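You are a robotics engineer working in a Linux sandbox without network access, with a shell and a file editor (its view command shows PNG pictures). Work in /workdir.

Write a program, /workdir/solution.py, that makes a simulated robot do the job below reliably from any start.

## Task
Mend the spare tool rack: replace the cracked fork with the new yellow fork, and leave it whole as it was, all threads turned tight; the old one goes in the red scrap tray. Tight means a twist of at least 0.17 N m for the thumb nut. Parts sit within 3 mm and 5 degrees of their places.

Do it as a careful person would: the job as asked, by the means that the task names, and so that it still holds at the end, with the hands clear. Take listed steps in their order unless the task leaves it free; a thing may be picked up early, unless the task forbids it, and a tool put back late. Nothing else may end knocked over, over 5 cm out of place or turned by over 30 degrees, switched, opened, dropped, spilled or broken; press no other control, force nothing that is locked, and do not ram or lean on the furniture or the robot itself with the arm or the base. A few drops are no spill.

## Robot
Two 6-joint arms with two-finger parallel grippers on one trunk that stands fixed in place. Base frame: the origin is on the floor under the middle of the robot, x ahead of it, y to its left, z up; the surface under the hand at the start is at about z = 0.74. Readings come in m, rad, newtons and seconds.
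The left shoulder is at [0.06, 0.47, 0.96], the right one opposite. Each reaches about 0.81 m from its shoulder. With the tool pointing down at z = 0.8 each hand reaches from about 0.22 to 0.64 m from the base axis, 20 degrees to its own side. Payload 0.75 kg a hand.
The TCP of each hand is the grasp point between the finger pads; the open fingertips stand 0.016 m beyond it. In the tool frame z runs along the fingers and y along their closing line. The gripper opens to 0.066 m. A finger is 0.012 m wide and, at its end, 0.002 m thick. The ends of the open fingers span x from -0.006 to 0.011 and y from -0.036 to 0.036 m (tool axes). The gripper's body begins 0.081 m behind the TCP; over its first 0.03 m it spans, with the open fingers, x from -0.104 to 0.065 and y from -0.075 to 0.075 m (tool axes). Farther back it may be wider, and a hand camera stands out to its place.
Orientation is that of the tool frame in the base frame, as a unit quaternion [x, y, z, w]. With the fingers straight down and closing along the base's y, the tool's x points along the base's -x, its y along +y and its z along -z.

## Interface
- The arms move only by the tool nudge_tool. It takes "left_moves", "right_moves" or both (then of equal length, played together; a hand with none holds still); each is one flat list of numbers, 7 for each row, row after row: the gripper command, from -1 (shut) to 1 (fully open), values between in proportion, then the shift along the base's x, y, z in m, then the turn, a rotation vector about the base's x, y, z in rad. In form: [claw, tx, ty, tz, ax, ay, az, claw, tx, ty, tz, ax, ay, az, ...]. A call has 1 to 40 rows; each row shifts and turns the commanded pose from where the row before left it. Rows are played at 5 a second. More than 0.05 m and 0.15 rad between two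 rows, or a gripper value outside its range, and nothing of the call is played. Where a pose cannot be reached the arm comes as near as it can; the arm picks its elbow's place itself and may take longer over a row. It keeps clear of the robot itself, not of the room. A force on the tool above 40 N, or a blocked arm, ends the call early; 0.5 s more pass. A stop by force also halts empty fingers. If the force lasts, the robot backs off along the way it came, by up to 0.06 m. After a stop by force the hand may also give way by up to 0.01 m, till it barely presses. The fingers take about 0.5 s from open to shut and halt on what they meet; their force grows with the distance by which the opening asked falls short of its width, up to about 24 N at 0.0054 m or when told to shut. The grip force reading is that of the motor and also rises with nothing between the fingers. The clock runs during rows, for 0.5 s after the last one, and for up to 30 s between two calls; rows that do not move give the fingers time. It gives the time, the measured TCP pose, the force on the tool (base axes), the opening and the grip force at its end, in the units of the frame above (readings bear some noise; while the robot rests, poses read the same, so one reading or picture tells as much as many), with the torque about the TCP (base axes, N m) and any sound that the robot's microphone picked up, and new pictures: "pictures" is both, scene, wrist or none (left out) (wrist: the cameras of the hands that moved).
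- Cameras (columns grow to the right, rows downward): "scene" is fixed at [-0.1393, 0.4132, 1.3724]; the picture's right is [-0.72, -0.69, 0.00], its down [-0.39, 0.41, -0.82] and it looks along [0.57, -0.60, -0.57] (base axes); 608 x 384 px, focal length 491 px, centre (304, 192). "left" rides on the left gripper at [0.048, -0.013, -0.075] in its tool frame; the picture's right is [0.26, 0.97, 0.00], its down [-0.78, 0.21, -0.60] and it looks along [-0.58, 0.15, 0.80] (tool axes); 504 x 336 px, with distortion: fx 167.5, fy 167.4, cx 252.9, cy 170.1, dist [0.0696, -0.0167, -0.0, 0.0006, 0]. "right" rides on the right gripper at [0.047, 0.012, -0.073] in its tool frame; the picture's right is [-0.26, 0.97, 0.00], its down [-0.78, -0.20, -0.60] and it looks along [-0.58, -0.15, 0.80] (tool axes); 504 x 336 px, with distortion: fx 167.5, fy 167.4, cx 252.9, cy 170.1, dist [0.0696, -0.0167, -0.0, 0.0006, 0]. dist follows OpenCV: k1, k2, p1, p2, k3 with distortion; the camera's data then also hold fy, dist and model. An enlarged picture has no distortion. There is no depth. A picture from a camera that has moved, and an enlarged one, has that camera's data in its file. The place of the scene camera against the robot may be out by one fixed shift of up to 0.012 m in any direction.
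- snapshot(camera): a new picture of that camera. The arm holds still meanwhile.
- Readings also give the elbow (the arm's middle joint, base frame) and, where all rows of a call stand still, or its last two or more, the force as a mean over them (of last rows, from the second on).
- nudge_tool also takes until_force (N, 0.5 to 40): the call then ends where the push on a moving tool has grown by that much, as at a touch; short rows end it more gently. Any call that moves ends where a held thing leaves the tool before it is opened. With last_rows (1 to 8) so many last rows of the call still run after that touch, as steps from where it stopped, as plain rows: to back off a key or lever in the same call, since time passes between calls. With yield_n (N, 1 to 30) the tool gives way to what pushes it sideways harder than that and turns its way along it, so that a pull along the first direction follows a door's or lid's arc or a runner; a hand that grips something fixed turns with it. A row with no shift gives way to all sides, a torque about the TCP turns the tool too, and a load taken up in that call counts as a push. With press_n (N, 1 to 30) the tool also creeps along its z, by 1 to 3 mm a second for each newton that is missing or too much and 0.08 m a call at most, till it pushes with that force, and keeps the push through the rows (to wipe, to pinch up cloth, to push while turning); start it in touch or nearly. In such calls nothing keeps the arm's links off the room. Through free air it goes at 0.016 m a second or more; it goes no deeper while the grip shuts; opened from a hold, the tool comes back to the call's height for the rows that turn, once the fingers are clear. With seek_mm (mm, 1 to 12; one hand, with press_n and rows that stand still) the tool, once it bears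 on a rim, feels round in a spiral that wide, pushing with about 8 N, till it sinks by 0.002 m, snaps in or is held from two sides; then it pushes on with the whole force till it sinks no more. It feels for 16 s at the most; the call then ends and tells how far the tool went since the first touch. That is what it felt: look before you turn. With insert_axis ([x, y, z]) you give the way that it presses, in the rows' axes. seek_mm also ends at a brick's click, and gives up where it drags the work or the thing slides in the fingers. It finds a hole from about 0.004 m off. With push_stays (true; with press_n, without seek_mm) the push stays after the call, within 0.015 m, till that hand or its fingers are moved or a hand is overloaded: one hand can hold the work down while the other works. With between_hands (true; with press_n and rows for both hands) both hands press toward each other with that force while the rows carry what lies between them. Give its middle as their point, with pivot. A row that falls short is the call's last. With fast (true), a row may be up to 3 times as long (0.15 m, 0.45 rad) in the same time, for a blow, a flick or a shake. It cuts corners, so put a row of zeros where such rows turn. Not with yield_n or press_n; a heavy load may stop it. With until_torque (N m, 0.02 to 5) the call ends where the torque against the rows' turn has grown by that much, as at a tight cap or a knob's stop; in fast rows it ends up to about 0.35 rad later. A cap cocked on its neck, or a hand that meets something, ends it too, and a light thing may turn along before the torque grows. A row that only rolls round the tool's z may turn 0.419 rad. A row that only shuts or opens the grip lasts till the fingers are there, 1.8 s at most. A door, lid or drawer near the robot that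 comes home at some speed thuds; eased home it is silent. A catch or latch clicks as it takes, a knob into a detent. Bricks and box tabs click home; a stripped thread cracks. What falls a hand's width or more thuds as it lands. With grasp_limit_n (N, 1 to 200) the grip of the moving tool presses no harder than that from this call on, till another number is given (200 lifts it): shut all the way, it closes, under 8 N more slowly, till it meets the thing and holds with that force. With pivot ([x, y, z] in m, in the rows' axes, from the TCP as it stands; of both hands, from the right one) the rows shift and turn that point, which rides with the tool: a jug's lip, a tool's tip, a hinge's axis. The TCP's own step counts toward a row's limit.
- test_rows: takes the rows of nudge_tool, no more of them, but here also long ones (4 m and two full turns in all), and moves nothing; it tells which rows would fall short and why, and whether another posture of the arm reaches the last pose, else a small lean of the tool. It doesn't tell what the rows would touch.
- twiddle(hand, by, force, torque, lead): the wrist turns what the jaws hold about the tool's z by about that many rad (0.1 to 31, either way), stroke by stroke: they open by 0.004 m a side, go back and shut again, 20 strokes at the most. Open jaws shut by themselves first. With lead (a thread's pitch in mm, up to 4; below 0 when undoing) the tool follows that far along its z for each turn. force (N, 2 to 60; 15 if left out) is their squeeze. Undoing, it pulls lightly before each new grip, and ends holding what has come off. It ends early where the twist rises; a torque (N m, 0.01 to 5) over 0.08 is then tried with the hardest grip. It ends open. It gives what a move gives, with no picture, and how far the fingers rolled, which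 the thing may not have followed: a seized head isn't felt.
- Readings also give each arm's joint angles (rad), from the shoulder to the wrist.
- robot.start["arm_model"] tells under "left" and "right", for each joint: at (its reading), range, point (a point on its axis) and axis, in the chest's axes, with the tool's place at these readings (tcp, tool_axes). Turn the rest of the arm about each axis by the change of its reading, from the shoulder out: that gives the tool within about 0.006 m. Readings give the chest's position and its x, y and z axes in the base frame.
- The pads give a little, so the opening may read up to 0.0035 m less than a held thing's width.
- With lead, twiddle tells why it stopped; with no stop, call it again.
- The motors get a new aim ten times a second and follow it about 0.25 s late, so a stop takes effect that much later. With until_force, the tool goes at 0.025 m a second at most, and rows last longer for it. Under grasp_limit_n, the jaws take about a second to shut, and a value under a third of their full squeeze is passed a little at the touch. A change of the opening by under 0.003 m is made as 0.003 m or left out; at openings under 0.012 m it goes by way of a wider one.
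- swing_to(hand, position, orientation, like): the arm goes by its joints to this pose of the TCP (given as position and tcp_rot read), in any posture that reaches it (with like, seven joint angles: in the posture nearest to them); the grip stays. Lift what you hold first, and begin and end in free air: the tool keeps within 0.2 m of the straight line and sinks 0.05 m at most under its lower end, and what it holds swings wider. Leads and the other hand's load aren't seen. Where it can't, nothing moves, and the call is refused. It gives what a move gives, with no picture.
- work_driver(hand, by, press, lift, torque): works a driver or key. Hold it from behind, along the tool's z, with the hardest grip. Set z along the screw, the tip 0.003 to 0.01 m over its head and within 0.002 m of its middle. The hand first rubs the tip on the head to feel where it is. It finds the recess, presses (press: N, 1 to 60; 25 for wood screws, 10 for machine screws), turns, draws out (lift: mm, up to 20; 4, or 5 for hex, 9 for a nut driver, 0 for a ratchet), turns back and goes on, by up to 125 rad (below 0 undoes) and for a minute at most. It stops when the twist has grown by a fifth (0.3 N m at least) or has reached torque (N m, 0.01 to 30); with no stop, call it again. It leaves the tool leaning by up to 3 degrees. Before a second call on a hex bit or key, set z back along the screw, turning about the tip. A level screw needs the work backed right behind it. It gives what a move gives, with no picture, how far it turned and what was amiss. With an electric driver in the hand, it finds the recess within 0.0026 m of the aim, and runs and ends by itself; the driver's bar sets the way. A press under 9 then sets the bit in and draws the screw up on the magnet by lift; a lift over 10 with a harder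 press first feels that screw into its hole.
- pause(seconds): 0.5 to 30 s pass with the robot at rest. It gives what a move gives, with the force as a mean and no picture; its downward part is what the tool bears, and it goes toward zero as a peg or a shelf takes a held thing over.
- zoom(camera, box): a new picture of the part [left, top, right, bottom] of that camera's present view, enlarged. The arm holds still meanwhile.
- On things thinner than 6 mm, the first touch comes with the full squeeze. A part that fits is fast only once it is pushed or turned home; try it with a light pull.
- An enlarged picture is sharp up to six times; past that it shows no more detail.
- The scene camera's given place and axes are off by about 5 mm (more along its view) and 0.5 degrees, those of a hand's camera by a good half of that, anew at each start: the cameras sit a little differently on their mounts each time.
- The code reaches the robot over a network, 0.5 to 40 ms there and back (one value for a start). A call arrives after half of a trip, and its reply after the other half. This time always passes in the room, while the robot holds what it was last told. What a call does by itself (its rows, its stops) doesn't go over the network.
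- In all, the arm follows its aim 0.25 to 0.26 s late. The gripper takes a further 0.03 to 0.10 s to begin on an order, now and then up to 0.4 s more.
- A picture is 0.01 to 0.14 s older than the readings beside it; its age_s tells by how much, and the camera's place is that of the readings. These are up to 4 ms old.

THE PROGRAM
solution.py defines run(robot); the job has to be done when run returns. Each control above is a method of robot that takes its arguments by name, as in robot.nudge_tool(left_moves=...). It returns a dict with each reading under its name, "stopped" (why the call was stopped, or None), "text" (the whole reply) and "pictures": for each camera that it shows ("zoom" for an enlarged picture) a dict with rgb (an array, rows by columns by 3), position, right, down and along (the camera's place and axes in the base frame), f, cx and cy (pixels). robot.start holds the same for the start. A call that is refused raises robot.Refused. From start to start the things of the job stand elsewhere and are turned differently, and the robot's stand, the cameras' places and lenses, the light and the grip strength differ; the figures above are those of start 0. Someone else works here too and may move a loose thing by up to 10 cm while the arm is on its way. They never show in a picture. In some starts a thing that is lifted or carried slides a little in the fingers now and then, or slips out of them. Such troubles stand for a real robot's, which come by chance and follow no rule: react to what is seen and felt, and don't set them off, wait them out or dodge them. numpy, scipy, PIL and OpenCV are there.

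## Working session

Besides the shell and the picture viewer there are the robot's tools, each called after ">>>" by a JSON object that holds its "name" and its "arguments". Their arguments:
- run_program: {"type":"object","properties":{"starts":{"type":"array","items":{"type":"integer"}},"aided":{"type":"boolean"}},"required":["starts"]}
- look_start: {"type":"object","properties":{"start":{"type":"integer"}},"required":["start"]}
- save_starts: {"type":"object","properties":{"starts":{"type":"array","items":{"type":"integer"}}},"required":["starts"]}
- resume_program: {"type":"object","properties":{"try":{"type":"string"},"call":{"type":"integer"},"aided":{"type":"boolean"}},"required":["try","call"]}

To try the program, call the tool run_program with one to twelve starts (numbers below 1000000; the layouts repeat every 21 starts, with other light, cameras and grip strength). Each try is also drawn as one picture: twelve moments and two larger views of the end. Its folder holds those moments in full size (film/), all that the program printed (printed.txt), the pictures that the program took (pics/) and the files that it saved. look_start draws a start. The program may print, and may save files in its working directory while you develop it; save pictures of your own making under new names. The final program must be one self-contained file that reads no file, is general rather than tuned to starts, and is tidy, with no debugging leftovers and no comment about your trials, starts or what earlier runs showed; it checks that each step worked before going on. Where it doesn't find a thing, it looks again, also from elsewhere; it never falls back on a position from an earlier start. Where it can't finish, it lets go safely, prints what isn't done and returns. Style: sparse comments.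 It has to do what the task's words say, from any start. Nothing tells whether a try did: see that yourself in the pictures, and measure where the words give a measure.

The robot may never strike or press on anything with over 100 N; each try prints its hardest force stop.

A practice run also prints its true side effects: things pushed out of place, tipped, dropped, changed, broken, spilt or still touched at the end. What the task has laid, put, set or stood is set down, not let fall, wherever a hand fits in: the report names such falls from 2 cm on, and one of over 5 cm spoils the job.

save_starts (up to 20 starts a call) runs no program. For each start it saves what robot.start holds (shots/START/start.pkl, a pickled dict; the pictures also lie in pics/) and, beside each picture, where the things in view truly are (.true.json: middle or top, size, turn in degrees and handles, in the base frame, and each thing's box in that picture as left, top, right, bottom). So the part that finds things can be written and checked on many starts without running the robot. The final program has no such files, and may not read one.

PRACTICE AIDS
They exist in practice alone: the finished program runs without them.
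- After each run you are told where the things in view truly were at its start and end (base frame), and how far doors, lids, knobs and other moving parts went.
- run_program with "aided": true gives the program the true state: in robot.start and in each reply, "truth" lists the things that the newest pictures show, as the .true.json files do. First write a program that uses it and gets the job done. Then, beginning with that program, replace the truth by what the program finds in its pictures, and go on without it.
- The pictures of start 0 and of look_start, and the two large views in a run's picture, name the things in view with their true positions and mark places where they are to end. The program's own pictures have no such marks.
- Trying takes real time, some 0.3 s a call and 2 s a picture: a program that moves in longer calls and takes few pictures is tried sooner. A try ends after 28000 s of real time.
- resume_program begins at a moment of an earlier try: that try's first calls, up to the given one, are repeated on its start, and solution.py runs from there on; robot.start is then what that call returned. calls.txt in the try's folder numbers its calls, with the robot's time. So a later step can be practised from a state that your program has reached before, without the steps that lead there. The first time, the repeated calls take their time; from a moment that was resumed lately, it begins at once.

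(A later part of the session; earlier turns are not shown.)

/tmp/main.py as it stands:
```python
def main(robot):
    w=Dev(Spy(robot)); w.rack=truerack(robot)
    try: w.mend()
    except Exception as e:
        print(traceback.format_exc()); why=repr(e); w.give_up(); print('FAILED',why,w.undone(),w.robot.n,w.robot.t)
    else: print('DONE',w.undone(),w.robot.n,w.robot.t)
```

```bash
cd /workdir && sed -n 480,970p src/job.py
```

```text
        n = int(abs(end - start) * (plan[2] + plan[3]) / step) + 1
        poses = [self.nut_pose(nut, plan, s) for s in np.linspace(start, end, n + 1)[1:]]
        return self.worker.follow(self.worker.path(poses), width=width, rest=1, **options)

    def reach_nut(self, nut, plan):
        hand = self.worker
        self.make_way(hand)
        self.travel(hand, self.nut_pose(nut, plan, 0, STUD_TOP + .012) @ shift(z=-.03), NUT_OPENING)
        self.sight(hand, nut)
        hand.settle(self.nut_pose(nut, plan, 0) @ shift(z=-.018), .0015)
        self.sight(hand, nut)
        T, share = self.measure(hand, nut, ON_STUD, firm=True)
        if share < .4:
            raise Lost(nut)
        self.screw(nut, np.clip(nut.T[2, 3], T[2, 3] - .0015, T[2, 3] + .0015))
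        hand.settle(self.nut_pose(nut, plan, 0))

    def screw(self, nut, z):
        nut.T = shift(*nut.home[:2, 3], np.clip(z, nut.home[2, 3], THREAD_TOP))

    def leave_nut(self):
        hand = self.worker
        hand.relax()
        hand.grip(NUT_OPENING)
        hand.move(raised(hand.tip, .025), .006)

    def wind_back(self, nut, plan, start, end):
        """Go back with open fingers; True if the hand ends at the right height."""
        hand, T = self.worker, self.nut_pose(nut, plan, end)
        self.sweep(nut, plan, start, end, NUT_OPENING, 12.)
        hand.settle(T, .0015, tries=3)
        hand.settle(T, .003, tries=4)
        self.note('ready', hand, T, nut)
        return abs(hand.tip[2, 3] - T[2, 3]) < .003

    def turn_nut(self, nut, plan, start, end):
        """Turn the nut with shut fingers; False if the hand is stopped or loses it."""
        done = self.sweep(nut, plan, start, end, 0)
        self.screw(nut, nut.T[2, 3] + round((end - start) * (plan[2] + plan[3]) / NOTCH) * NOTCH / 360 * LEAD)
        self.note('turned', self.worker, self.nut_pose(nut, plan, end), nut)
        return done and self.worker.width > nut.width - .004

    def comes_off(self, nut):
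        hand, start = self.worker, self.worker.tip
        for height in (.004, .007):
            hand.move(raised(start, height), .005)
            self.note('pulled', hand, start, nut)
            if hand.tip[2, 3] > start[2, 3] + .003:
                return True
        hand.move(start, .005)
        return False

    def unscrew(self, nut):
        """Turn the nut up its stud until a light pull takes it off."""
        hand, plan, phase, nut.tight = self.worker, nut.stroke, 0, False
        self.note(f'plan {plan}', hand, hand.tip, nut)
        self.reach_nut(nut, plan)
        for _ in range(int(9 * 180 / (plan[2] + plan[3]))):
            self.wind_back(nut, plan, phase, -1)
            phase, height = 1, hand.tip[2, 3]
            if not self.turn_nut(nut, plan, -1, 1):
                break
            risen = hand.tip[2, 3] - height
            held = Grasp(hand, inv(raised(nut.T, max(risen, 0))) @ hand.tip, nut.width)
            if risen > .003 or nut.T[2, 3] > THREAD_TOP - .0001 and self.comes_off(nut):
                nut.hold = held
                return self.lift(nut)
        self.leave_nut()

    def start_nut(self, nut):
        if nut.mounted:
            return True
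        if not self.fetch(nut, self.rack_options(nut)):
            return False
        tilt, azimuth, swing, _ = nut.stroke
        phase, plan = min(1, 30 / swing), (tilt, azimuth, swing, 0)
        self.put_on(nut, THREAD_TOP, np.radians(azimuth + phase * swing) - azimuth_of(nut.hold.T))
        self.screw(nut, THREAD_TOP - .002)
        self.turn_nut(nut, plan, phase, -1)
        self.check_hold(self.worker)
        self.screw(nut, THREAD_TOP - (phase + 1) * swing / 360 * LEAD)
        nut.hold, nut.mounted = None, True
        self.leave_nut()
        return True

    def twist_nut(self, nut, plan):
        """One stroke in short steps, cut short once the twist is past its peak; gives that twist and the phase."""
        hand, peak = self.worker, 0.
        phases = np.linspace(1, -1, int(plan[2] / 3) + 1)
        for start, end in zip(phases, phases[1:]):
            holds = self.turn_nut(nut, plan, start, end)
            now = hand.torque @ hand.read[:3, 2] / hand.read[2, 2]
            peak = max(peak, now)
            self.note(f'twist {now:.2f}', hand, self.nut_pose(nut, plan, end), nut)
            drift = np.linalg.norm((hand.tip - self.nut_pose(nut, plan, end))[:2, 3])
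            if not holds or drift > .005 or peak > 1.5 * TIGHT or peak > max(TIGHT, now + .04):
                break
        hand.relax()
        return peak, end

    def tighten(self, nut):
        if not self.start_nut(nut):
            return False
        plan, phase, firm = nut.stroke, 0, 0
        self.reach_nut(nut, plan)
        while nut.T[2, 3] - (plan[2] + plan[3]) / 180 * LEAD > nut.home[2, 3] + .0004:
            self.wind_back(nut, plan, phase, 1)
            if not self.turn_nut(nut, plan, 1, -1):
                self.leave_nut()
                return False
            phase = -1
        # The twist reads true only while the hand swings about the stud without rolling.
        short = plan[0], plan[1], min(plan[2], 24), 0
        phase *= plan[2] / short[2]
        for _ in range(20):
            level_grip = self.wind_back(nut, short, phase, 1)
            peak, phase = self.twist_nut(nut, short)
            self.note('true', self.worker, self.worker.tip, nut)
            firm = firm + (level_grip and peak > TIGHT) if peak > FREE else 0
            if firm == 3 or self.worker.width < nut.width - .004:
                break
        self.leave_nut()
        nut.tight = firm == 3
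        return nut.tight

    def sight_holder(self, hand):
        """Find how far along the fork the holder hangs."""
        holder, best = self.holder, (.4, None)
        self.sight_rack(hand)
        for x in (holder.T[0, 3], SEAT_X, -.066, -.075, -.084):
            if best[0] < .55:
                holder.T = shift(x)
                best = max(best, self.measure(hand, holder, IN_FORK)[::-1], key=first)
        if best[1] is None:
            holder.T = holder.home
            raise Trouble('the tool holder is not seen in the fork')
        holder.T = shift(*best[1][:2, 3])

    def pull_holder(self):
        hand, holder = self.worker, self.holder
        room = self.room(hand, holder, alone=True)
        options = [holder.grasp(hand, tilt, hand.sign * a) for tilt in (59, 52, 66, 45) for a in (25, 20, 30, 10, 0, 40)]
        score, self.low_grasp = max(((room.rate(hand, [holder.T @ g.T, shift(-.09) @ holder.T @ g.T], .045), g)
                                     for g in options), key=first)
        if not score:
            raise Trouble('the tool holder is out of reach')
        self.make_way(hand)
        self.travel(hand, holder.T @ self.low_grasp.T @ shift(z=-.07), .05)
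        self.sight_holder(hand)
        G = holder.T @ self.low_grasp.T
        hand.settle(G @ shift(z=-.025), .002)
        self.sight_rack(hand)
        hand.settle(G)
        if not self.grip_holder(self.low_grasp):
            return False
        self.attach(holder, self.low_grasp)
        G, width, hand.load, holder.mounted = holder.home @ holder.hold.T, hand.width, HOLDER_WEIGHT, True
        for force in (0, 3, 6, 10):
            hand.move(shift(-.03) @ G, .004, force=force * hand.base[:3, :3].T @ (-1, 0, 0))
            self.note(f'pull {force}', hand, G, holder)
            self.check_hold(hand)
            if hand.width < width - .0015:
                break
            if hand.tip[0, 3] < G[0, 3] - .022:
                holder.mounted = False
                hand.move(shift(-.085) @ G, .006)
                self.note('out', hand, G, holder)
                self.check_hold(hand)
                return True
        self.back_off(hand)
        return False

    def grip_holder(self, grasp):
        hand = grasp.hand
        if abs(hand.grip(0) - grasp.width) < .0035:
            return True
        hand.grip(grasp.opening)
        hand.move(hand.tip @ shift(z=-.06), .01)
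        return False

    def glide(self, hand, T):
        """The straight joint path that carries the holder upright to T, or None."""
        path = [hand.joints(G) for G in hand.line(T @ self.holder.hold.T, .008)]
        if any(q is None for q in path) or abs(np.diff([hand.q] + path, axis=0)).max() > .2:
            return None
        room, load = self.room(hand), points_of(self.held(hand))
        if all(room.clearance(hand, q, hand.width, load) > .008 for q in path[len(path) // 4:]):
            return path

    def offer_holder(self):
        """Bring the holder to where the other hand can bear it."""
        hand, helper = self.worker, self.helper
        places = [shift(x, -helper.sign * y, .01) @ turn(z=np.radians(hand.sign * a))
                  for y in np.arange(0, .25, .03) for x in (-.17, -.2) for a in (0, 20, -20, 40, 60)]
        for T in sorted(places, key=lambda T: round(max(self.lever(helper, T), .54), 2)):
            path = self.glide(hand, T)
            if path and self.knob_grasp(T, path[-1])[0] > .7:
                done = hand.follow(path)
                self.check_hold(hand)
                self.inspect(self.holder)
                return done
        raise Trouble('there is no room to hand the tool holder over')

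    def knob_grasp(self, T, worker_at=None):
        hand = self.helper
        room = self.room(hand, self.holder, other_at=worker_at)
        inward = apply(hand.base, hand.shoulder) - T[:3, 3]
        azimuth = np.degrees(np.arctan2(-inward[1], -inward[0]))
        options = [inv(T) @ tool(apply(T, (0, 0, KNOB_Z)), azimuth + a * hand.sign, tilt) @ shift(z=.009)
                   for tilt in (30, 38, 22) for a in (0, 20, -20, 40, -40)]
        return max(((room.rate(hand, [T @ G, T @ G @ shift(z=-.06)], .04), Grasp(hand, G, .0105)) for G in options), key=first)

    def hand_over(self, hand):
        holder, giver = self.holder, self.other(hand)
        if holder.hand is hand:
            return True
        score, grasp = (1, self.low_grasp) if hand is self.worker else self.knob_grasp(holder.pose)
        if not score:
            raise Trouble('the other hand does not reach the tool holder')
        self.travel(hand, holder.pose @ grasp.T @ shift(z=-.06), grasp.opening + .008)
        self.look(hand)
        # One picture may misjudge the depth, so the hand goes by the median of all that is known.
        places = [(holder.pose @ grasp.T)[:3, 3]]
        for back in (.04, .02, 0, 0):
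            self.check_hold(giver)
            T, share = self.measure(hand, holder, HANGING)
            if share > .35:
                places.append((T @ grasp.T)[:3, 3])
                holder.hold = holder.hold._replace(T=inv(shift(*np.median(places, 0) - places[-1]) @ T) @ giver.tip)
            T = holder.pose
            hand.settle(T @ grasp.T @ shift(z=-back), .0012)
        self.note('true at', hand, T @ grasp.T, holder)
        if not self.grip_holder(grasp):
            return False
        self.note('true gripped', hand, T @ grasp.T, holder)
        hand.load = HOLDER_WEIGHT
        hand.relax()
        self.release(holder)
        holder.T = T
        self.attach(holder, grasp)
        self.meeting = hand.tip
        giver.grip(giver.width + .008)
        giver.move(giver.tip @ shift(z=-.07), .008)
        self.check_hold(hand)
        self.note('true handed', hand, T @ grasp.T, holder)
        return True

    def hold_aside(self):
        hand = self.helper
        room, load = self.room(hand, alone=True), points_of(self.held(hand))
        places = [shift(x, self.middle - hand.sign * y, .02) for y in np.arange(.4, .1, -.02) for x in (-.17, -.2, -.14)]
        for place in sorted(places, key=lambda T: round(max(self.lever(hand, T), .55), 2)):
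            T = shift(*(place - self.holder.pose)[:3, 3]) @ hand.tip
            if place[1, 3] < .29 + self.middle and room.rate(hand, [T], hand.width) >= 1 \
                    and room.distance(apply(T, load)).min() > .02:
                self.travel(hand, T)
                self.note('parked', hand, T, self.holder)
                return True
        raise Trouble('there is no room to hold the tool holder aside')

    def bring_holder(self):
        if self.holder.hand is self.helper:
            self.make_way(self.helper)
            self.travel(self.helper, self.meeting)
        return self.hand_over(self.worker)

    def hang_holder(self):
        """Slide the holder between the fork's prongs until it meets their noses."""
        hand, holder = self.worker, self.holder
        at = lambda x, z=0.: shift(x, 0, .0015 + z) @ holder.hold.T
        if not holder.hold:
            return True
        self.make_way(hand)
        self.inspect(holder, False)
        hand.move(at(-.15, .005), .008)
        self.note('true', hand, at(-.15, .005), holder)
        for z in np.array([0, 0, 0, 0, 1, -1, 0, 1, -1, 2, -2, 3, -3]) * MM:
            hand.settle(at(-.125, z), .002)
            self.check_hold(hand)
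            self.sight_rack(hand)
            seen, width = self.inspect(holder), hand.width
            hand.settle(at(-.115, z), .0006)
            self.note('true before', hand, at(-.115, z), holder)
            for x in (-.106, -.098, -.091, -.086, -.082, -.079):
                if not seen or hand.width < width - .001:
                    break
                hand.move(at(x, z), .004)
                self.check_hold(hand)
                self.note(f'true {x}', hand, at(x, z), holder)
                if holder.pose[0, 3] < x - .003:
                    break
            met = holder.pose[0, 3] > -.085 and self.inspect(holder)
            if met and holder.pose[0, 3] > -.085 and abs(holder.pose[2, 3]) < .004 and holder.pose[2, 2] > .995:
                self.release(holder)
                holder.T = shift(holder.T[0, 3])
                hand.grip(.05)
                hand.move(hand.tip @ shift(z=-.06), .008)
                self.note('true back', hand, hand.tip, holder)
                return True
            hand.move(at(-.125, z), .004)
        raise Trouble('the tool holder does not go between the prongs')

    def push_holder(self):
        """Push the holder past the fork's noses by its flange; where it jams there, lever it past one nose at a time."""
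        hand, holder = self.worker, self.holder
        x, force, free, near = holder.T[0, 3] - .006, 0, True, holder.T[0, 3] > -.07
        side = 0 if near else next(self.sides) * hand.sign
        back, end = (.02, -.07) if side else (FLAT, SEAT_X + .002)
        at = lambda x: tool((x - back, .014 * side, .0105), 0, 58)
        self.travel(hand, at(x) @ shift(z=-.035), .003 if side else .012)
        self.sight_rack(hand)
        hand.settle(at(x), .001)
        while free and force < (4 if x > SEAT_X - .008 else 8) and x < end:
            free = hand.move(at(x + .0025), .003, force=force * hand.base[:3, :3].T @ (1, 0, -.5))
            self.note(f'push {side} {force}', hand, at(x), holder)
            last, x = x, hand.tip[0, 3] + back
            force += 1.5 * (x < last + .001)
        hand.relax()
        holder.T = shift(min(x, SEAT_X))
        hand.move(hand.tip @ shift(z=-.03), .005)

    def holder_yaw(self, hand):
        """How far the holder is turned, by the straight edge that the flat gives to the top of its flange."""
        view = self.close_up(hand, [(HOLDER[1], self.holder.T)], .004)
        r, y = np.meshgrid(np.arange(FLAT - .003, FLAT + .003, .0002), np.linspace(-.009, .009, 37))
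        strip, back, edge = np.stack([-r, y, np.full_like(r, .012)], -1), inv(hand.tip @ hand.mount) @ self.holder.T, {}
        for a in np.arange(-50, 50.1, .5):
            uv = view.project(apply(back @ turn(z=np.radians(a)), strip))
            profile = map_coordinates(view.bright, uv.T[::-1], order=1, mode='nearest').mean(1)
            edge[a] = (profile[:-2] - profile[2:]).max()
        return max(edge, key=edge.get)

    def seat_holder(self):
        """True once the holder is seen in its seat and turned as it was; else pushes it home or turns it."""
        hand, holder = self.worker, self.holder
        room = self.room(hand, holder, alone=True)
        at = lambda tilt, azimuth, back=0.: tool(apply(holder.T, (0, 0, .04)), azimuth, tilt) @ shift(z=.004 - back)
        tilt, azimuth = max(product((25, 32, 40), np.array([15, 30, 0]) * hand.sign), key=lambda way: room.rate(
            hand, [at(way[0], way[1] + a, back) for a in (-15, 15) for back in (0, .05)], .04))
        self.make_way(hand)
        self.travel(hand, at(tilt, azimuth, .05), .04)
        self.sight_holder(hand)
        if holder.T[0, 3] < SEAT_X - .002:
            self.push_holder()
            return False
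        yaw = self.holder_yaw(hand)
        self.note(f'true yaw {yaw}', hand, hand.tip, holder)
        holder.mounted = abs(yaw) < 2.2
        if not holder.mounted:
            half = np.clip(yaw / 2, -15, 15)
            hand.move(at(tilt, azimuth + half, .02), .008)
            hand.settle(at(tilt, azimuth + half))
            hand.grip(0)
            hand.move(at(tilt, azimuth - half), .001)
            hand.relax()
            hand.grip(.04)
            hand.move(at(tilt, azimuth - half, .05), .008)
        return holder.mounted

    def return_holder(self):
        for step in (self.bring_holder, self.hang_holder, self.seat_holder):
            self.persist(step)

    def lay_holder(self):
        """Stand the holder on a clear part of the table and let it over, turning in the fingers, until it lies."""
        hand, holder = self.holder.hand, self.holder
        if not hand:
            return
        things = Room([item for item in self.items(lambda p: not p.hold) if item[0] is not TABLE_TOP])
        room, length = self.room(hand), holder.hold.T[2, 3] + .075
        for x, y, a in product((-.13, -.17, -.21, -.07, -.01), np.arange(-.44, .44, .02) * hand.sign, (60, 90, 30, 0)):
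            foot = shift(x, y + self.middle, TABLE_Z) @ turn(z=np.radians(a * hand.sign))
            grips = [apply(foot @ turn(y=-t), (0, 0, length)) for t in np.linspace(0, np.arccos(.024 / length), 16)]
            arc = [tool(p, a * hand.sign, np.degrees(np.arccos(-hand.tip[2, 2]))) for p in grips]
            axis = np.linspace(foot[:3, 3], grips[-1], 8)
            if things.distance(axis).min() > .03 and (axis[:, :2] > (-.22, -.44)).all() \
                    and axis[:, 1].max() < .31 + self.middle and room.rate(hand, arc[::5], hand.width) > .3:
                self.make_way(hand)
                self.travel(hand, raised(arc[0], .015))
                self.lower(hand, hand.tip, .015)
                hand.load /= 2
                hand.follow(hand.path(arc[1:]))
                self.release(holder)
                holder.T = None
                return hand.move(raised(hand.tip, .06), .01)

    def tray_place(self, grasp, room=None, leans=(0, 12, -12)):
        """Where the cracked fork goes in the tray; if that is far off, it is let down on its near edge first."""
        room = room or self.open_room(grasp.hand, self.old)
        middle = shift(-points_of(self.old.items())[:, 0].mean())
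        places = [self.tray.T @ shift(z=.002 + .032 * abs(lean)) @ turn(x=lean) @ turn(z=np.radians(a + b)) @ middle
                  for lean in np.radians(leans) for b in (0, 10, -10) for a in (0, 180)]
        return max(((min(self.ease(T, grasp, room), .55), T) for T in places), key=first)

    def tray_options(self, hands):
        rooms = {hand: self.room(hand, self.old, alone=True) for hand in hands}
        return [grasp for grasp in self.any_grasps(self.old, hands) if self.tray_place(grasp, rooms[grasp.hand], [0])[0] > .5]

    def scrapped(self):
        if self.old.hold or self.old.T is None or self.tray.T is None:
            return False
        return (abs(apply(inv(self.tray.T) @ self.old.T, OLD_FORK.verts)[:, :2]) < (.079, .061)).all()

    def discard(self):
        old, tray = self.old, self.tray
        if self.scrapped():
            return True
        if not old.hold and not self.fetch(old, self.tray_options(self.free_hands())):
            return False
        hand = old.hand
        score, T = self.tray_place(old.hold)
        if not score:
            self.park(old, self.tray_options(self.hands))
            return False
        self.make_way(hand)
        self.travel(hand, raised(self.aim(old, T), .05))
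        T, share = self.measure(hand, tray, LOOSE)
        tray.T = T if share > .6 else tray.T
        if not self.set_down(old, self.tray_place(old.hold)[1]):
            raise Lost(tray)
        self.sight(hand, tray)
        return self.scrapped()

    def put_away(self):
        """Take the cracked fork to the tray, or else to the table until a hand that reaches the tray is free."""
        if self.old.hold and self.tray_place(self.old.hold)[0] > .5:
            return self.discard()
        return self.park(self.old, self.tray_options(self.hands))

    def prepare(self):
        for hand in self.hands:
            hand.swing(hand.solve(stand_by(hand)))
        for hand in self.hands * 2:
            if hand.name not in self.orange and self.find_rack(hand):
                self.survey(hand, 5)
                self.withdraw(hand)
        if len(self.orange) < 2:
            raise Trouble('the hand cameras do not find the rack with its cracked fork')
        self.assign_hands()
        for part in (self.tray, self.new):
            self.search(self.free_hands(), part)

    def mend(self):
        self.prepare()
        self.persist(self.stage, self.new, self.rack_options(self.new))
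        self.persist(self.pull_holder)
        self.persist(self.offer_holder)
        self.persist(self.hand_over, self.helper)
        self.persist(self.hold_aside)
        for part in (*self.nuts, self.strip, self.old):
            self.persist(self.dismount, part)
        self.persist(self.mount, self.new)
        self.persist(self.mount, self.strip)
        for nut in self.nuts:
            self.persist(self.tighten, nut)
        self.return_holder()
        self.persist(self.discard)
        for hand in self.hands:
            self.withdraw(hand)

    def clear(self, hand):
        part = self.in_hand(hand)
        if part and not part.mounted:
            self.lower(hand, hand.tip, .2)
            self.release(part)
        self.back_off(hand)
        self.withdraw(hand)

    def give_up(self):
        """Put down what is held, the holder into the fork if that is clamped, and take the hands away."""
        loose = [part for part in self.parts if part.hold and not part.mounted]
        steps = [(self.persist, self.park, part) for part in loose if part is not self.holder]
        if self.holder in loose:
            steps += [(self.return_holder,)] * any(nut.tight for nut in self.nuts) + [(self.lay_holder,)]
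        for step, *arguments in steps + [(self.clear, hand) for hand in (self.worker, self.helper) if hand]:
            try:
                step(*arguments)
            except Exception as trouble:
                print(trouble)

    def undone(self):
        states = {'the cracked fork is not in the scrap tray': self.scrapped(),
                  'the new fork is not on the rack': self.new.mounted,
                  'the clamp strip is not in its place': self.strip.mounted,
                  'the thumb nuts are not both tight': all(nut.tight for nut in self.nuts),
                  'the tool holder is not in its seat': self.holder.mounted and self.holder.T[0, 3] > SEAT_X - .003}
        return [what for what, done in states.items() if not done]

    def note(self, *arguments):
        pass
```

```bash
cd /workdir && cat src/world.py src/main.py src/plan.py
```

```text
from collections import namedtuple
from find import *
from plan import *

TABLE_AREA = (-.25, .11, -.5, .37)
# How far the hand can lean either way before one of its cameras meets the table (degrees).
TILTS = (-30, 46)
# How far a part may be from where it is thought to be.
LOOSE, IN_HAND = spread_of(.005, .005, .003, .015, .015, .06), spread_of(.003, .001, .003, .05, .1, .03)
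ON_STUD, IN_FORK = spread_of(.0003, .0003, .003, .002, .002, .002), spread_of(.008, .001, .001, .01, .03, .001)
HANGING, BY_THE_ENDS = spread_of(.005, .005, .004, .04, .04, .001), spread_of(.003, .001, .003, .03, .02, .03)


class Grasp(namedtuple('Grasp', 'hand T width')):
    """A hand, the pose of its fingertips on a part, and the part's width there."""

    @property
    def opening(self):
        return min(self.width + .012, OPEN)


class Part:
    def __init__(self, name, meshes, home=None, width=0., grip=(0, 0, 0), depth=0., turns=(0,)):
        self.name, self.meshes, self.home, self.width = name, meshes, home, width
        self.grip, self.depth, self.turns = shift(*grip), depth, turns
        self.T, self.mounted, self.hold, self.lie = home, home is not None, None, 0

    @property
    def height(self):
        return max(m.verts[:, 2].max() for m in self.meshes)

    @property
    def hand(self):
        return self.hold and self.hold.hand

    @property
    def pose(self):
        return self.hand.tip @ inv(self.hold.T) if self.hold else self.T

    def rest(self, lie):
        self.lie = lie

    def items(self, T=np.eye(4)):
        return [(m, T) for m in self.meshes]

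    def grasp(self, hand, tilt, azimuth=0):
        return Grasp(hand, self.grip @ tool((0, 0, 0), azimuth, tilt) @ shift(z=self.depth), self.width)


class Nut(Part):
    """A thumb nut; its frame stays level, and lie counts the quarter turns by which it has tipped over."""

    def __init__(self, y):
        super().__init__('thumb nut', [NUT], shift(0, y, FORK_H + STRIP_H), .022, depth=.002)
        self.stroke, self.tight = None, True
        self.rest(0)

    def rest(self, lie):
        self.lie, self.meshes, self.grip = lie, [NUT_SHAPES[lie]], shift(z=(.009, .0105, .0075)[lie])
        self.turns = range(0, 360, 180 if lie == 1 else 15)

    def grasp(self, hand, tilt, azimuth=0):
        """By its rim or, across a nut that lies on its side, by its two ends."""
        grasp = super().grasp(hand, tilt, azimuth)
        ends = self.lie == 1 and abs(azimuth % 180 - 90) < 45
        return Grasp(hand, shift(-.002) @ grasp.T, .014) if ends else grasp

    def tipping_grasps(self, hands):
        """Grasps that lean as far toward the nut's top as the table allows."""
        return [self.grasp(hand, tilt, a + 180 * (tilt > 0)) for tilt in TILTS[::-1]
                for a in ([0] if self.lie == 1 else self.turns) for hand in hands]

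    def tip_up(self):
        T = self.hold.T
        T = NUT_LIES[self.lie - 1] @ inv(NUT_LIES[self.lie]) @ turn(z=-np.arctan2(-T[1, 2], -T[0, 2])) @ T
        self.hold = self.hold._replace(T=T)
        self.rest(self.lie - 1)


class World(Rig):
    """What is known of the rack and the loose parts, in the frame of the cracked fork's station."""

    def __init__(self, robot):
        super().__init__(robot)
        self.middle, self.orange = 0., {}
        self.old = Part('cracked fork', [OLD_FORK], shift(), .064, (-.005, 0, .0045))
        self.new = Part('new fork', [FORK], shift(), .064, (-.005, 0, .0045))
        self.strip = Part('clamp strip', DRILLED_STRIP, shift(0, 0, FORK_H), .062, (0, 0, .0045), 0, (0, 180))
        self.nuts = [Nut(STUD_Y), Nut(-STUD_Y)]
        self.holder = Part('tool holder', HOLDER, shift(SEAT_X), .03, (0, 0, .023), .008)
        self.tray = Part('scrap tray', TRAY)
        self.new.T, self.new.mounted = None, False
        self.parts = [self.old, self.new, self.strip, *self.nuts, self.holder, self.tray]

    def items(self, wanted):
        """The rack's fixed meshes and those of the wanted parts, with their poses."""
        out = [(m, shift(0, self.middle)) for m in (RAIL, BASE, TABLE_TOP)] + [(STUD, shift(0, y)) for y in (STUD_Y, -STUD_Y)]
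        for y in self.middle + np.array([-PITCH, 0, PITCH]):
            out += station(y) if abs(y) > .01 else []
        return out + [item for p in self.parts if p.pose is not None and wanted(p) for item in p.items(p.pose)]

    def held(self, hand):
        return [item for p in self.parts if p.hand is hand for item in p.items(inv(p.hold.T))]

    def in_hand(self, hand):
        return next((p for p in self.parts if p.hand is hand), None)

    def other(self, hand):
        return self.hands[hand is self.hands[0]]

    def room(self, hand, *skip, alone=False, other_at=None):
        parts = self.items(lambda p: p.hand is not hand and p not in skip) + [(PLATFORM, hand.base)]
        parts += [(m, shift(0, self.middle) @ L) for m, L in KEEP_OUT]
        if not alone:
            other = self.other(hand)
            q = other.q if other_at is None else other_at
            parts += [(m, other.tip_at(q)) for m in BODY_BOXES + [JAWS]] + [(FOREARM_BOX, other.base @ other.frames(q)[2])]
        return Room(parts)

    def open_room(self, hand, *skip):
        """The room once the other hand has made way, if it can."""
        return self.room(hand, *skip, alone=not self.held(self.other(hand)))

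    def look(self, hand, least=.5):
        return hand.locate(self.items(lambda p: p.mounted), self.held(hand), least=least) > least

    def around(self, hand, part):
        """Everything but the part, as the hand's camera would see it."""
        hands = [hand] + [part.hand] * (part.hand is self.other(hand))
        jaws = [(m, h.tip @ L) for h in hands for m, L in fingers(h.width)]
        return self.items(lambda p: p is not part) + [(SHADE, shift(0, self.middle))] + jaws

    def close_up(self, hand, items, margin):
        P = apply(inv(hand.tip @ hand.mount), points_of(items))
        uv = P[:, :2] / np.maximum(P[:, 2:], .02)
        pad = margin / max(P[:, 2].min(), .04)
        low, high = np.clip([uv.min(0) - pad, uv.max(0) + pad], (-1.3, -1.), (1.3, .8)) * 168 + (252, 169)
        half = np.clip(max((high - low) / (3, 2)), 50, 150) * np.array([1.5, 1])
        centre = np.clip((low + high) / 2, half, (504, 336) - half)
        return hand.look([int(v) for v in np.r_[centre - half, centre + half]])

    def measure(self, hand, part, spread, margin=.012, firm=False):
        """The part's pose by a close picture, and how well that fits; a farther pose has to fit clearly better."""
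        views = [(self.close_up(hand, part.items(part.pose), margin), hand.tip @ hand.mount)]
        others, pivot = self.around(hand, part), part.hold.T if part.hold else part.grip
        refit = lambda T, scale, *reaches: fit(views, part.items(), T, spread * scale, others, reaches, pivot)[:2]
        better = lambda old, new: new if new[1] > old[1] + .08 else old
        best = refit(part.pose, .05, 8, 4, 3)
        best = better(refit(part.pose, 1e-6, 4), best) if firm else best
        best = better(best, refit(part.pose, 1, 30, 16, 8, 4, 3))
        # The holder's rings look alike, so it is also sought at other heights and leans.
        for lean in (0, -.2, .2, -.4, .4) if part is self.holder and part.hold else ():
            if not lean or best[1] < .45:
                seeds = [part.pose @ shift(x, 0, z) @ pivot @ turn(y=lean) @ inv(pivot)
                         for x in (0, -.004, .004) for z in np.linspace(-.008, .008, 5)]
                T = max((refit(seed, 1, 12, 8, 4, 3) for seed in seeds), key=lambda found: found[1])[0]
                best = better(best, refit(T, 1, 8, 6, 4, 3))
        return best

    def travel(self, hand, T, width=None):
        for _ in range(3):
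            hand.anchor()
            load = points_of(self.held(hand))
            path = self.room(hand).route(hand, T, max(hand.width, width or 0), load)
            done = hand.follow(joint_path([hand.q] + path, .016) if len(load) else path)
            self.check_hold(hand)
            if done:
                if gap(hand.tip, T)[0] > .008:
                    hand.swing(path[-1] - hand.lag(path[-1], 0))
                if width is not None:
                    hand.grip(width)
                return
        raise Trouble(f'the {hand.name} arm is blocked')

    def check_hold(self, hand):
        for part in self.parts:
            if part.hand is hand and hand.width < .4 * part.hold.width:
                part.T, part.hold, hand.load = part.pose, None, 0.
                raise Lost(part)

    def withdraw(self, hand):
        self.travel(hand, hand.base @ stand_by(hand))

    def make_way(self, hand):
        other = self.other(hand)
        if not self.held(other) and gap(other.read, stand_by(other))[0] > .08:
            self.withdraw(other)

    def find_rack(self, hand):
        forks = [(FORK, shift(0, k * PITCH)) for k in (-1, 0, 1)]
        side, other = -hand.sign, self.other(hand)
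        if other.name in self.orange:
            poses = [inv(hand.base) @ tool((x, self.middle + side * y, z), 15 * hand.sign, tilt)
                     for x, y, z, tilt in ((-.18, .05, .18, 30), (-.22, .1, .17, 40), (-.17, .12, .2, 20), (-.26, .03, .15, 50))]
        else:
            poses = [tool((x, side * y, z), 0, tilt) for x, y, z, tilt in
                     ((.29, .13, 1.06, 28), (.25, .25, 1.09, 20), (.3, 0, 1.06, 35), (.24, .13, 1.1, 15), (.3, .35, 1.08, 35))]
        calibrated = False
        for q in [hand.solve(T @ inv(TIP)) for T in poses]:
            if q[2] < LIMITS[2, 0] or not hand.swing(q):
                continue
            calibrated = calibrated or hand.calibrate()
            if not calibrated:
                continue
            view, best = hand.look(FULL), (.55, None)
            C, jaws = hand.read @ TIP @ hand.mount, [(m, hand.read @ TIP @ L) for m, L in fingers(hand.width)]
            for score, T in candidates(view, C, forks, RAIL_Z, (.15, .75, -.5, .5), np.radians(np.arange(-72, 73, 4)), jaws):
                if score > .12:
                    G, share, _ = fit([(view, C)], rack_parts(), T, spread_of(*[.02] * 3, *[.06] * 3), jaws, (24, 16, 10, 6, 3))
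                    best = max(best, (share, G), key=first)
            if best[1] is None:
                continue
            reds = np.array([redness(view, C, best[1] @ L) for _, L in forks])
            if np.isnan(reds).any() or reds.max() < np.median(reds) + .12:
                continue
            self.middle = (1 - reds.argmax()) * PITCH
            hand.base = inv(level(best[1], RAIL_Z) @ shift(0, -self.middle))
            seen = hand.base @ best[1] @ shift(0, -self.middle)
            if hand.locate(self.items(lambda p: p.mounted), view=view, guess=seen) > .55:
                self.orange[hand.name] = (reds.max() + np.median(reds)) / 2
                if other.name not in self.orange:
                    other.base = hand.base
                return True
        hand.swing(hand.solve(stand_by(hand)))
        return False

    def survey(self, hand, count):
        """Look at the rack from those postures in which the hand's pose is the least certain."""
        room = self.room(hand)
        poses = [tool((-.05, self.middle, 0), a * hand.sign, tilt) @ turn(z=roll) @ shift(z=-back)
                 for a in (-25, 15, 55) for tilt, back in ((12, .15), (35, .16), (58, .14)) for roll in (-1.2, 0, 1.2)]
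        poses = [T for T in poses if room.rate(hand, [T], OPEN) >= 1 and room.clearance(hand, hand.joints(T), OPEN) > .03]
        for _ in range(min(count, len(poses))):
            doubts = [hand.doubt(hand.solve(inv(hand.base) @ T @ inv(TIP)) - hand.x[6:12]) for T in poses]
            T = poses.pop(int(np.argmax(doubts)))
            if hand.joints(T) is not None:
                self.travel(hand, T)
                self.look(hand, .6)

    def spot(self, hand, part, view):
        """Look for a loose part on the table in a picture."""
        C, others = hand.tip @ hand.mount, self.around(hand, part)
        yaws = np.radians(np.arange(0, 360 / len(part.turns), 5)) if part not in self.nuts else [0.]
        hiding = [item for item in others if item[0] is not TABLE_TOP]
        best = 1.15, None
        for score, T in candidates(view, C, part.items(), TABLE_Z, TABLE_AREA, yaws, hiding):
            if score < .3:
                break
            G, share, _ = fit([(view, C)], part.items(), T, spread_of(.008, .008, .002, .01, .01, .08), others, (10, 6, 3))
            self.note(f'spot {score:.2f} {share:.2f}', hand, hand.tip, part)
            if part in (self.old, self.new) and (redness(view, C, G) > self.orange[hand.name]) != (part is self.old):
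                continue
            best = max(best, (score + share * (share > .4), G), key=first)
        if best[1] is not None:
            part.T = level(best[1], TABLE_Z)
        return best[1] is not None

    def look_for(self, hands, part, place):
        """Look for a part from above a place on the table."""
        rooms = {hand: self.open_room(hand) for hand in hands}
        for tilt, azimuth, hand in product((0, 10, 20, 30, 40), (0, 30, 60), hands):
            T = tool((*place, TABLE_Z), azimuth * hand.sign, tilt) @ shift(z=-.22 / np.cos(np.radians(tilt)))
            if rooms[hand].rate(hand, [T], OPEN) > .7:
                self.make_way(hand)
                self.travel(hand, T, None if self.held(hand) else OPEN)
                return self.spot(hand, part, hand.look(FULL))
        return False

    def search(self, hands, part):
        """Look over the table, at the last known place first, until a loose part is found."""
        near = np.array([-.17, self.middle]) if part.T is None else part.T[:2, 3]
        places, part.T = [np.clip(near, (-.19, -.42), (0, .3))], None
        part.rest(0)
        for xs, y0 in (((-.17, -.04), -.36), ((-.22, -.1, .02), -.28)):
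            grid = [(x, y + self.middle) for x in xs for y in np.arange(y0, .33, .16) if x < -.09 or abs(y) > .16]
            places += sorted(grid, key=lambda p: np.linalg.norm(p - near))
        for place in places:
            for again in range(4):
                if not self.look_for(hands, part, place):
                    break
                place, moved = part.T[:2, 3], np.linalg.norm(part.T[:2, 3] - place)
                if again and moved < .015:
                    if part in self.nuts:
                        self.examine(hands, part)
                    return
        raise Gone(f'the {part.name} is not to be seen')

    def examine(self, hands, nut):
        """Tell from close pictures whether a nut stands, lies on its side or lies on its head."""
        guesses, seen = [(0, 0), (2, 0)] + [(1, a) for a in np.radians(np.arange(0, 360, 20))], {}
        for tilt, azimuth, hand in product((35, 20, 5, 48), (0, 45, -45, 90, -90), hands):
            T = tool(nut.T[:3, 3], azimuth * hand.sign, tilt) @ shift(z=-.055)
            if len(seen) < 3 and azimuth * hand.sign not in seen and self.open_room(hand).rate(hand, [T], OPEN) > .3:
                self.make_way(hand)
                self.travel(hand, T, None if self.held(hand) else OPEN)
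                place = shift(*self.measure(hand, nut, LOOSE)[0][:2, 3], TABLE_Z)
                view, others = self.close_up(hand, nut.items(place), .012), self.around(hand, nut)
                seen[azimuth * hand.sign] = [match_nut(view, hand.tip @ hand.mount, place @ turn(z=yaw), lie, others)
                                             for lie, yaw in guesses]
        if seen:
            best = np.argmax([sum(found[k][0] for found in seen.values()) for k in range(len(guesses))])
            nut.T = level(max((found[best] for found in seen.values()), key=first)[1], TABLE_Z)
            nut.rest(guesses[best][0])
            self.note(f'true lie {nut.lie}', hand, hand.tip, nut)


class Gone(Trouble):
    pass


class Lost(Trouble):
    def __init__(self, part):
        super().__init__(f'the {part.name} is not where it should be')
        self.part = part


def stand_by(hand):
    return tool((.26, -.36 * hand.sign, 1.07), 0, 10)


def off_the_table(G, table=TABLE_Z):
    """The fingertips' pose, brought to a height and a lean that the table allows."""
    tilt = np.degrees(np.arctan2(-G[2, 0], -G[2, 2]))
    return raised(G, max(table + .002 - G[2, 3], 0)) @ turn(y=np.radians(tilt - np.clip(tilt, *TILTS)))


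def level(T, z):
    return shift(*T[:2, 3], z) @ turn(z=np.arctan2(T[1, 0], T[0, 0]))
from job import *


def run(robot):
    job = Job(robot)
    try:
        job.mend()
    except Exception as trouble:
        print(f'Giving up: {trouble}')
        job.give_up()
    print('Not done: ' + '; '.join(job.undone()) if job.undone() else 'The rack is mended.')
from itertools import cycle, islice, product
from eye import *


def shell(mesh, step=.018):
    """Points on the surface of a mesh's bounding box."""
    low, high = mesh.verts.min(0), mesh.verts.max(0)
    P = np.stack(np.meshgrid(*[np.linspace(a, b, int((b - a) / step) + 2) for a, b in zip(low, high)]), -1).reshape(-1, 3)
    return P[((P == low) | (P == high)).any(1)]


def points_of(parts):
    return np.concatenate([np.zeros((0, 3))] + [apply(L, shell(m)) for m, L in parts])


BODY_BOXES = [box(*size, UNKNOWN) for size in ((-25, 31, -75, 75, -124, -97), (-115, -25, -24, 24, -166, -108),
                                                (31, 62, -26, 26, -116, -86), (-35, 35, -35, 35, -250, -124))]
BODY = np.concatenate([shell(m, step) for m, step in zip(BODY_BOXES, (.016, .02, .012, .03))])
JAWS, FOREARM_BOX = box(-26, 25, -50, 50, -97, 0, UNKNOWN), box(-30, 330, -35, 35, -35, 35, UNKNOWN)
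FINGER_POINTS = np.concatenate([shell(box(*size, UNKNOWN), step) for size, step in (
    ((-10, 7, 1, 9, -15.1, -15), .016), ((-16, 10, 3, 16, -30.1, -30), .016), ((-26, 25, 4, 27, -97, -54), .022))])
# The instruction board behind the rack and the neighbouring job to its right.
KEEP_OUT = [(box(0, 100, -220, 220, -130, 350, UNKNOWN), shift(.076) @ turn(y=.48)),
            (box(55, 200, -220, 220, -105, -40, UNKNOWN), np.eye(4)),
            (box(-250, 300, -900, -470, -105, 30, UNKNOWN), np.eye(4))]
PLATFORM = box(-300, 185, -800, 800, 0, 835, UNKNOWN)


class Room:
    """Obstacles as boxes, and an arm's distance from them."""

    def __init__(self, parts):
        low, high = (np.array([f(m.verts, axis=0) for m, _ in parts]) for f in (np.min, np.max))
        back = np.array([inv(L) for _, L in parts])
        self.axes = back[:, :3, :3].reshape(-1, 3).T.astype(np.float32)
        self.offset = (back[:, :3, 3] - (low + high) / 2).ravel().astype(np.float32)
        self.half = ((high - low) / 2).ravel().astype(np.float32)

    def distance(self, P):
        d = (np.abs(P.astype(np.float32) @ self.axes + self.offset) - self.half).reshape(len(P), -1, 3)
        outside = np.maximum(d, 0)
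        square = np.einsum('ijk,ijk->ij', outside, outside).min(1, initial=1)
        return np.sqrt(square) if square.all() else np.sqrt(square) + np.minimum(d.max(2).min(1), 0)

    def clearance(self, hand, q, width, extra=()):
        """Least distance of the hand, its forearm and extra points of the hand from the obstacles."""
        T, F = hand.tip_at(q), hand.frames(q)
        jaw = FINGER_POINTS + (0, width / 2, 0)
        P = apply(T, np.concatenate([jaw, jaw * (1, -1, 1), BODY, np.reshape(extra, (-1, 3))]))
        forearm = apply(T @ inv(F[5] @ shift(HAND) @ WRIST_TO_TOOL @ TIP), np.linspace(F[2][:3, 3], F[3][:3, 3], 8))
        d = self.distance(np.concatenate([P, forearm]))
        return min(2 * d[:2 * len(jaw)].min(), d[2 * len(jaw):-8].min(), d[-8:].min() - .04)

    def rate(self, hand, poses, width):
        """Above 0 if the hand can take all these poses; 1 if it does so with ease."""
        score = 1.
        for T in poses:
            q = hand.joints(T)
            if q is None:
                return 0.
            score = min(score, (q[2] - LIMITS[2, 0]) / .2, (q - LIMITS[:, 0]).min() / .2, (LIMITS[:, 1] - q).min() / .2,
                        (self.clearance(hand, q, width) - .003) / .01)
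            if score <= 0:
                return 0.
        return score

    def route(self, hand, T, width, extra=()):
        """Joint path to T that keeps clear of the obstacles."""
        goal = hand.path([T])[0]
        tips = np.array([(x, y * (width / 2 + .002), 0) for x in (-.005, .005) for y in (-1, 1)])
        extra = np.concatenate([tips, np.reshape(extra, (-1, 3))])
        ends = [(q, self.clearance(hand, q, width, extra) - .001) for q in (hand.q, goal)]
        need = lambda q: min(.015, *[room + .15 * np.linalg.norm((q - end) * LEVERS) for end, room in ends])
        best = -.008, None
        for poses in detours(hand.tip, T):
            path = joint_path([q for q in (hand.q, *map(hand.joints, poses), goal) if q is not None])
            spare = 1.
            for q in path:
                spare = min(spare, self.clearance(hand, q, width, extra) - need(q))
                if spare <= best[0]:
                    break
            if spare >= 0:
                return path
            best = max(best, (spare, path), key=first)
        if best[1] is None:
            raise Trouble('there is no free way')
        return best[1]


def detours(start, goal):
    """Poses to go by: first higher ones nearer to the robot, then any."""
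    lift = lambda A, x, z: shift(min(x - A[0, 3], 0), 0, max(z - A[2, 3], 0)) @ A
    for x, z in [(1, -1)] + [(x, z) for z in (-.06, -.02, .03, .08, .13, .18) for x in (1, -.16, -.21)]:
        legs = [[lift(A, 1, z), A @ shift(z=-.05), lift(A, x, -1) if x < 0 else shift(-.04) @ A] for A in (start, goal)]
        for A, B in product(*legs):
            yield A, lift(A, x, z), lift(B, x, z), B
    for near, far, last in np.random.default_rng(0).uniform((-.1, -.1, 0), (.05, .1, .15), (500, 3, 3)):
        yield shift(*near / 2) @ start, shift(*2 * far) @ between(start, goal, .5), shift(*last / 2) @ goal


def joint_path(stops, step=.025):
    path = []
    for a, b in zip(stops, stops[1:]):
        length = max(np.linalg.norm((b - a) * LEVERS), abs(b - a).max() * step / .12)
        if length > 1e-4:
            path += list(np.linspace(a, b, int(length / step) + 2)[1:])
    return path or stops[-1:]
```

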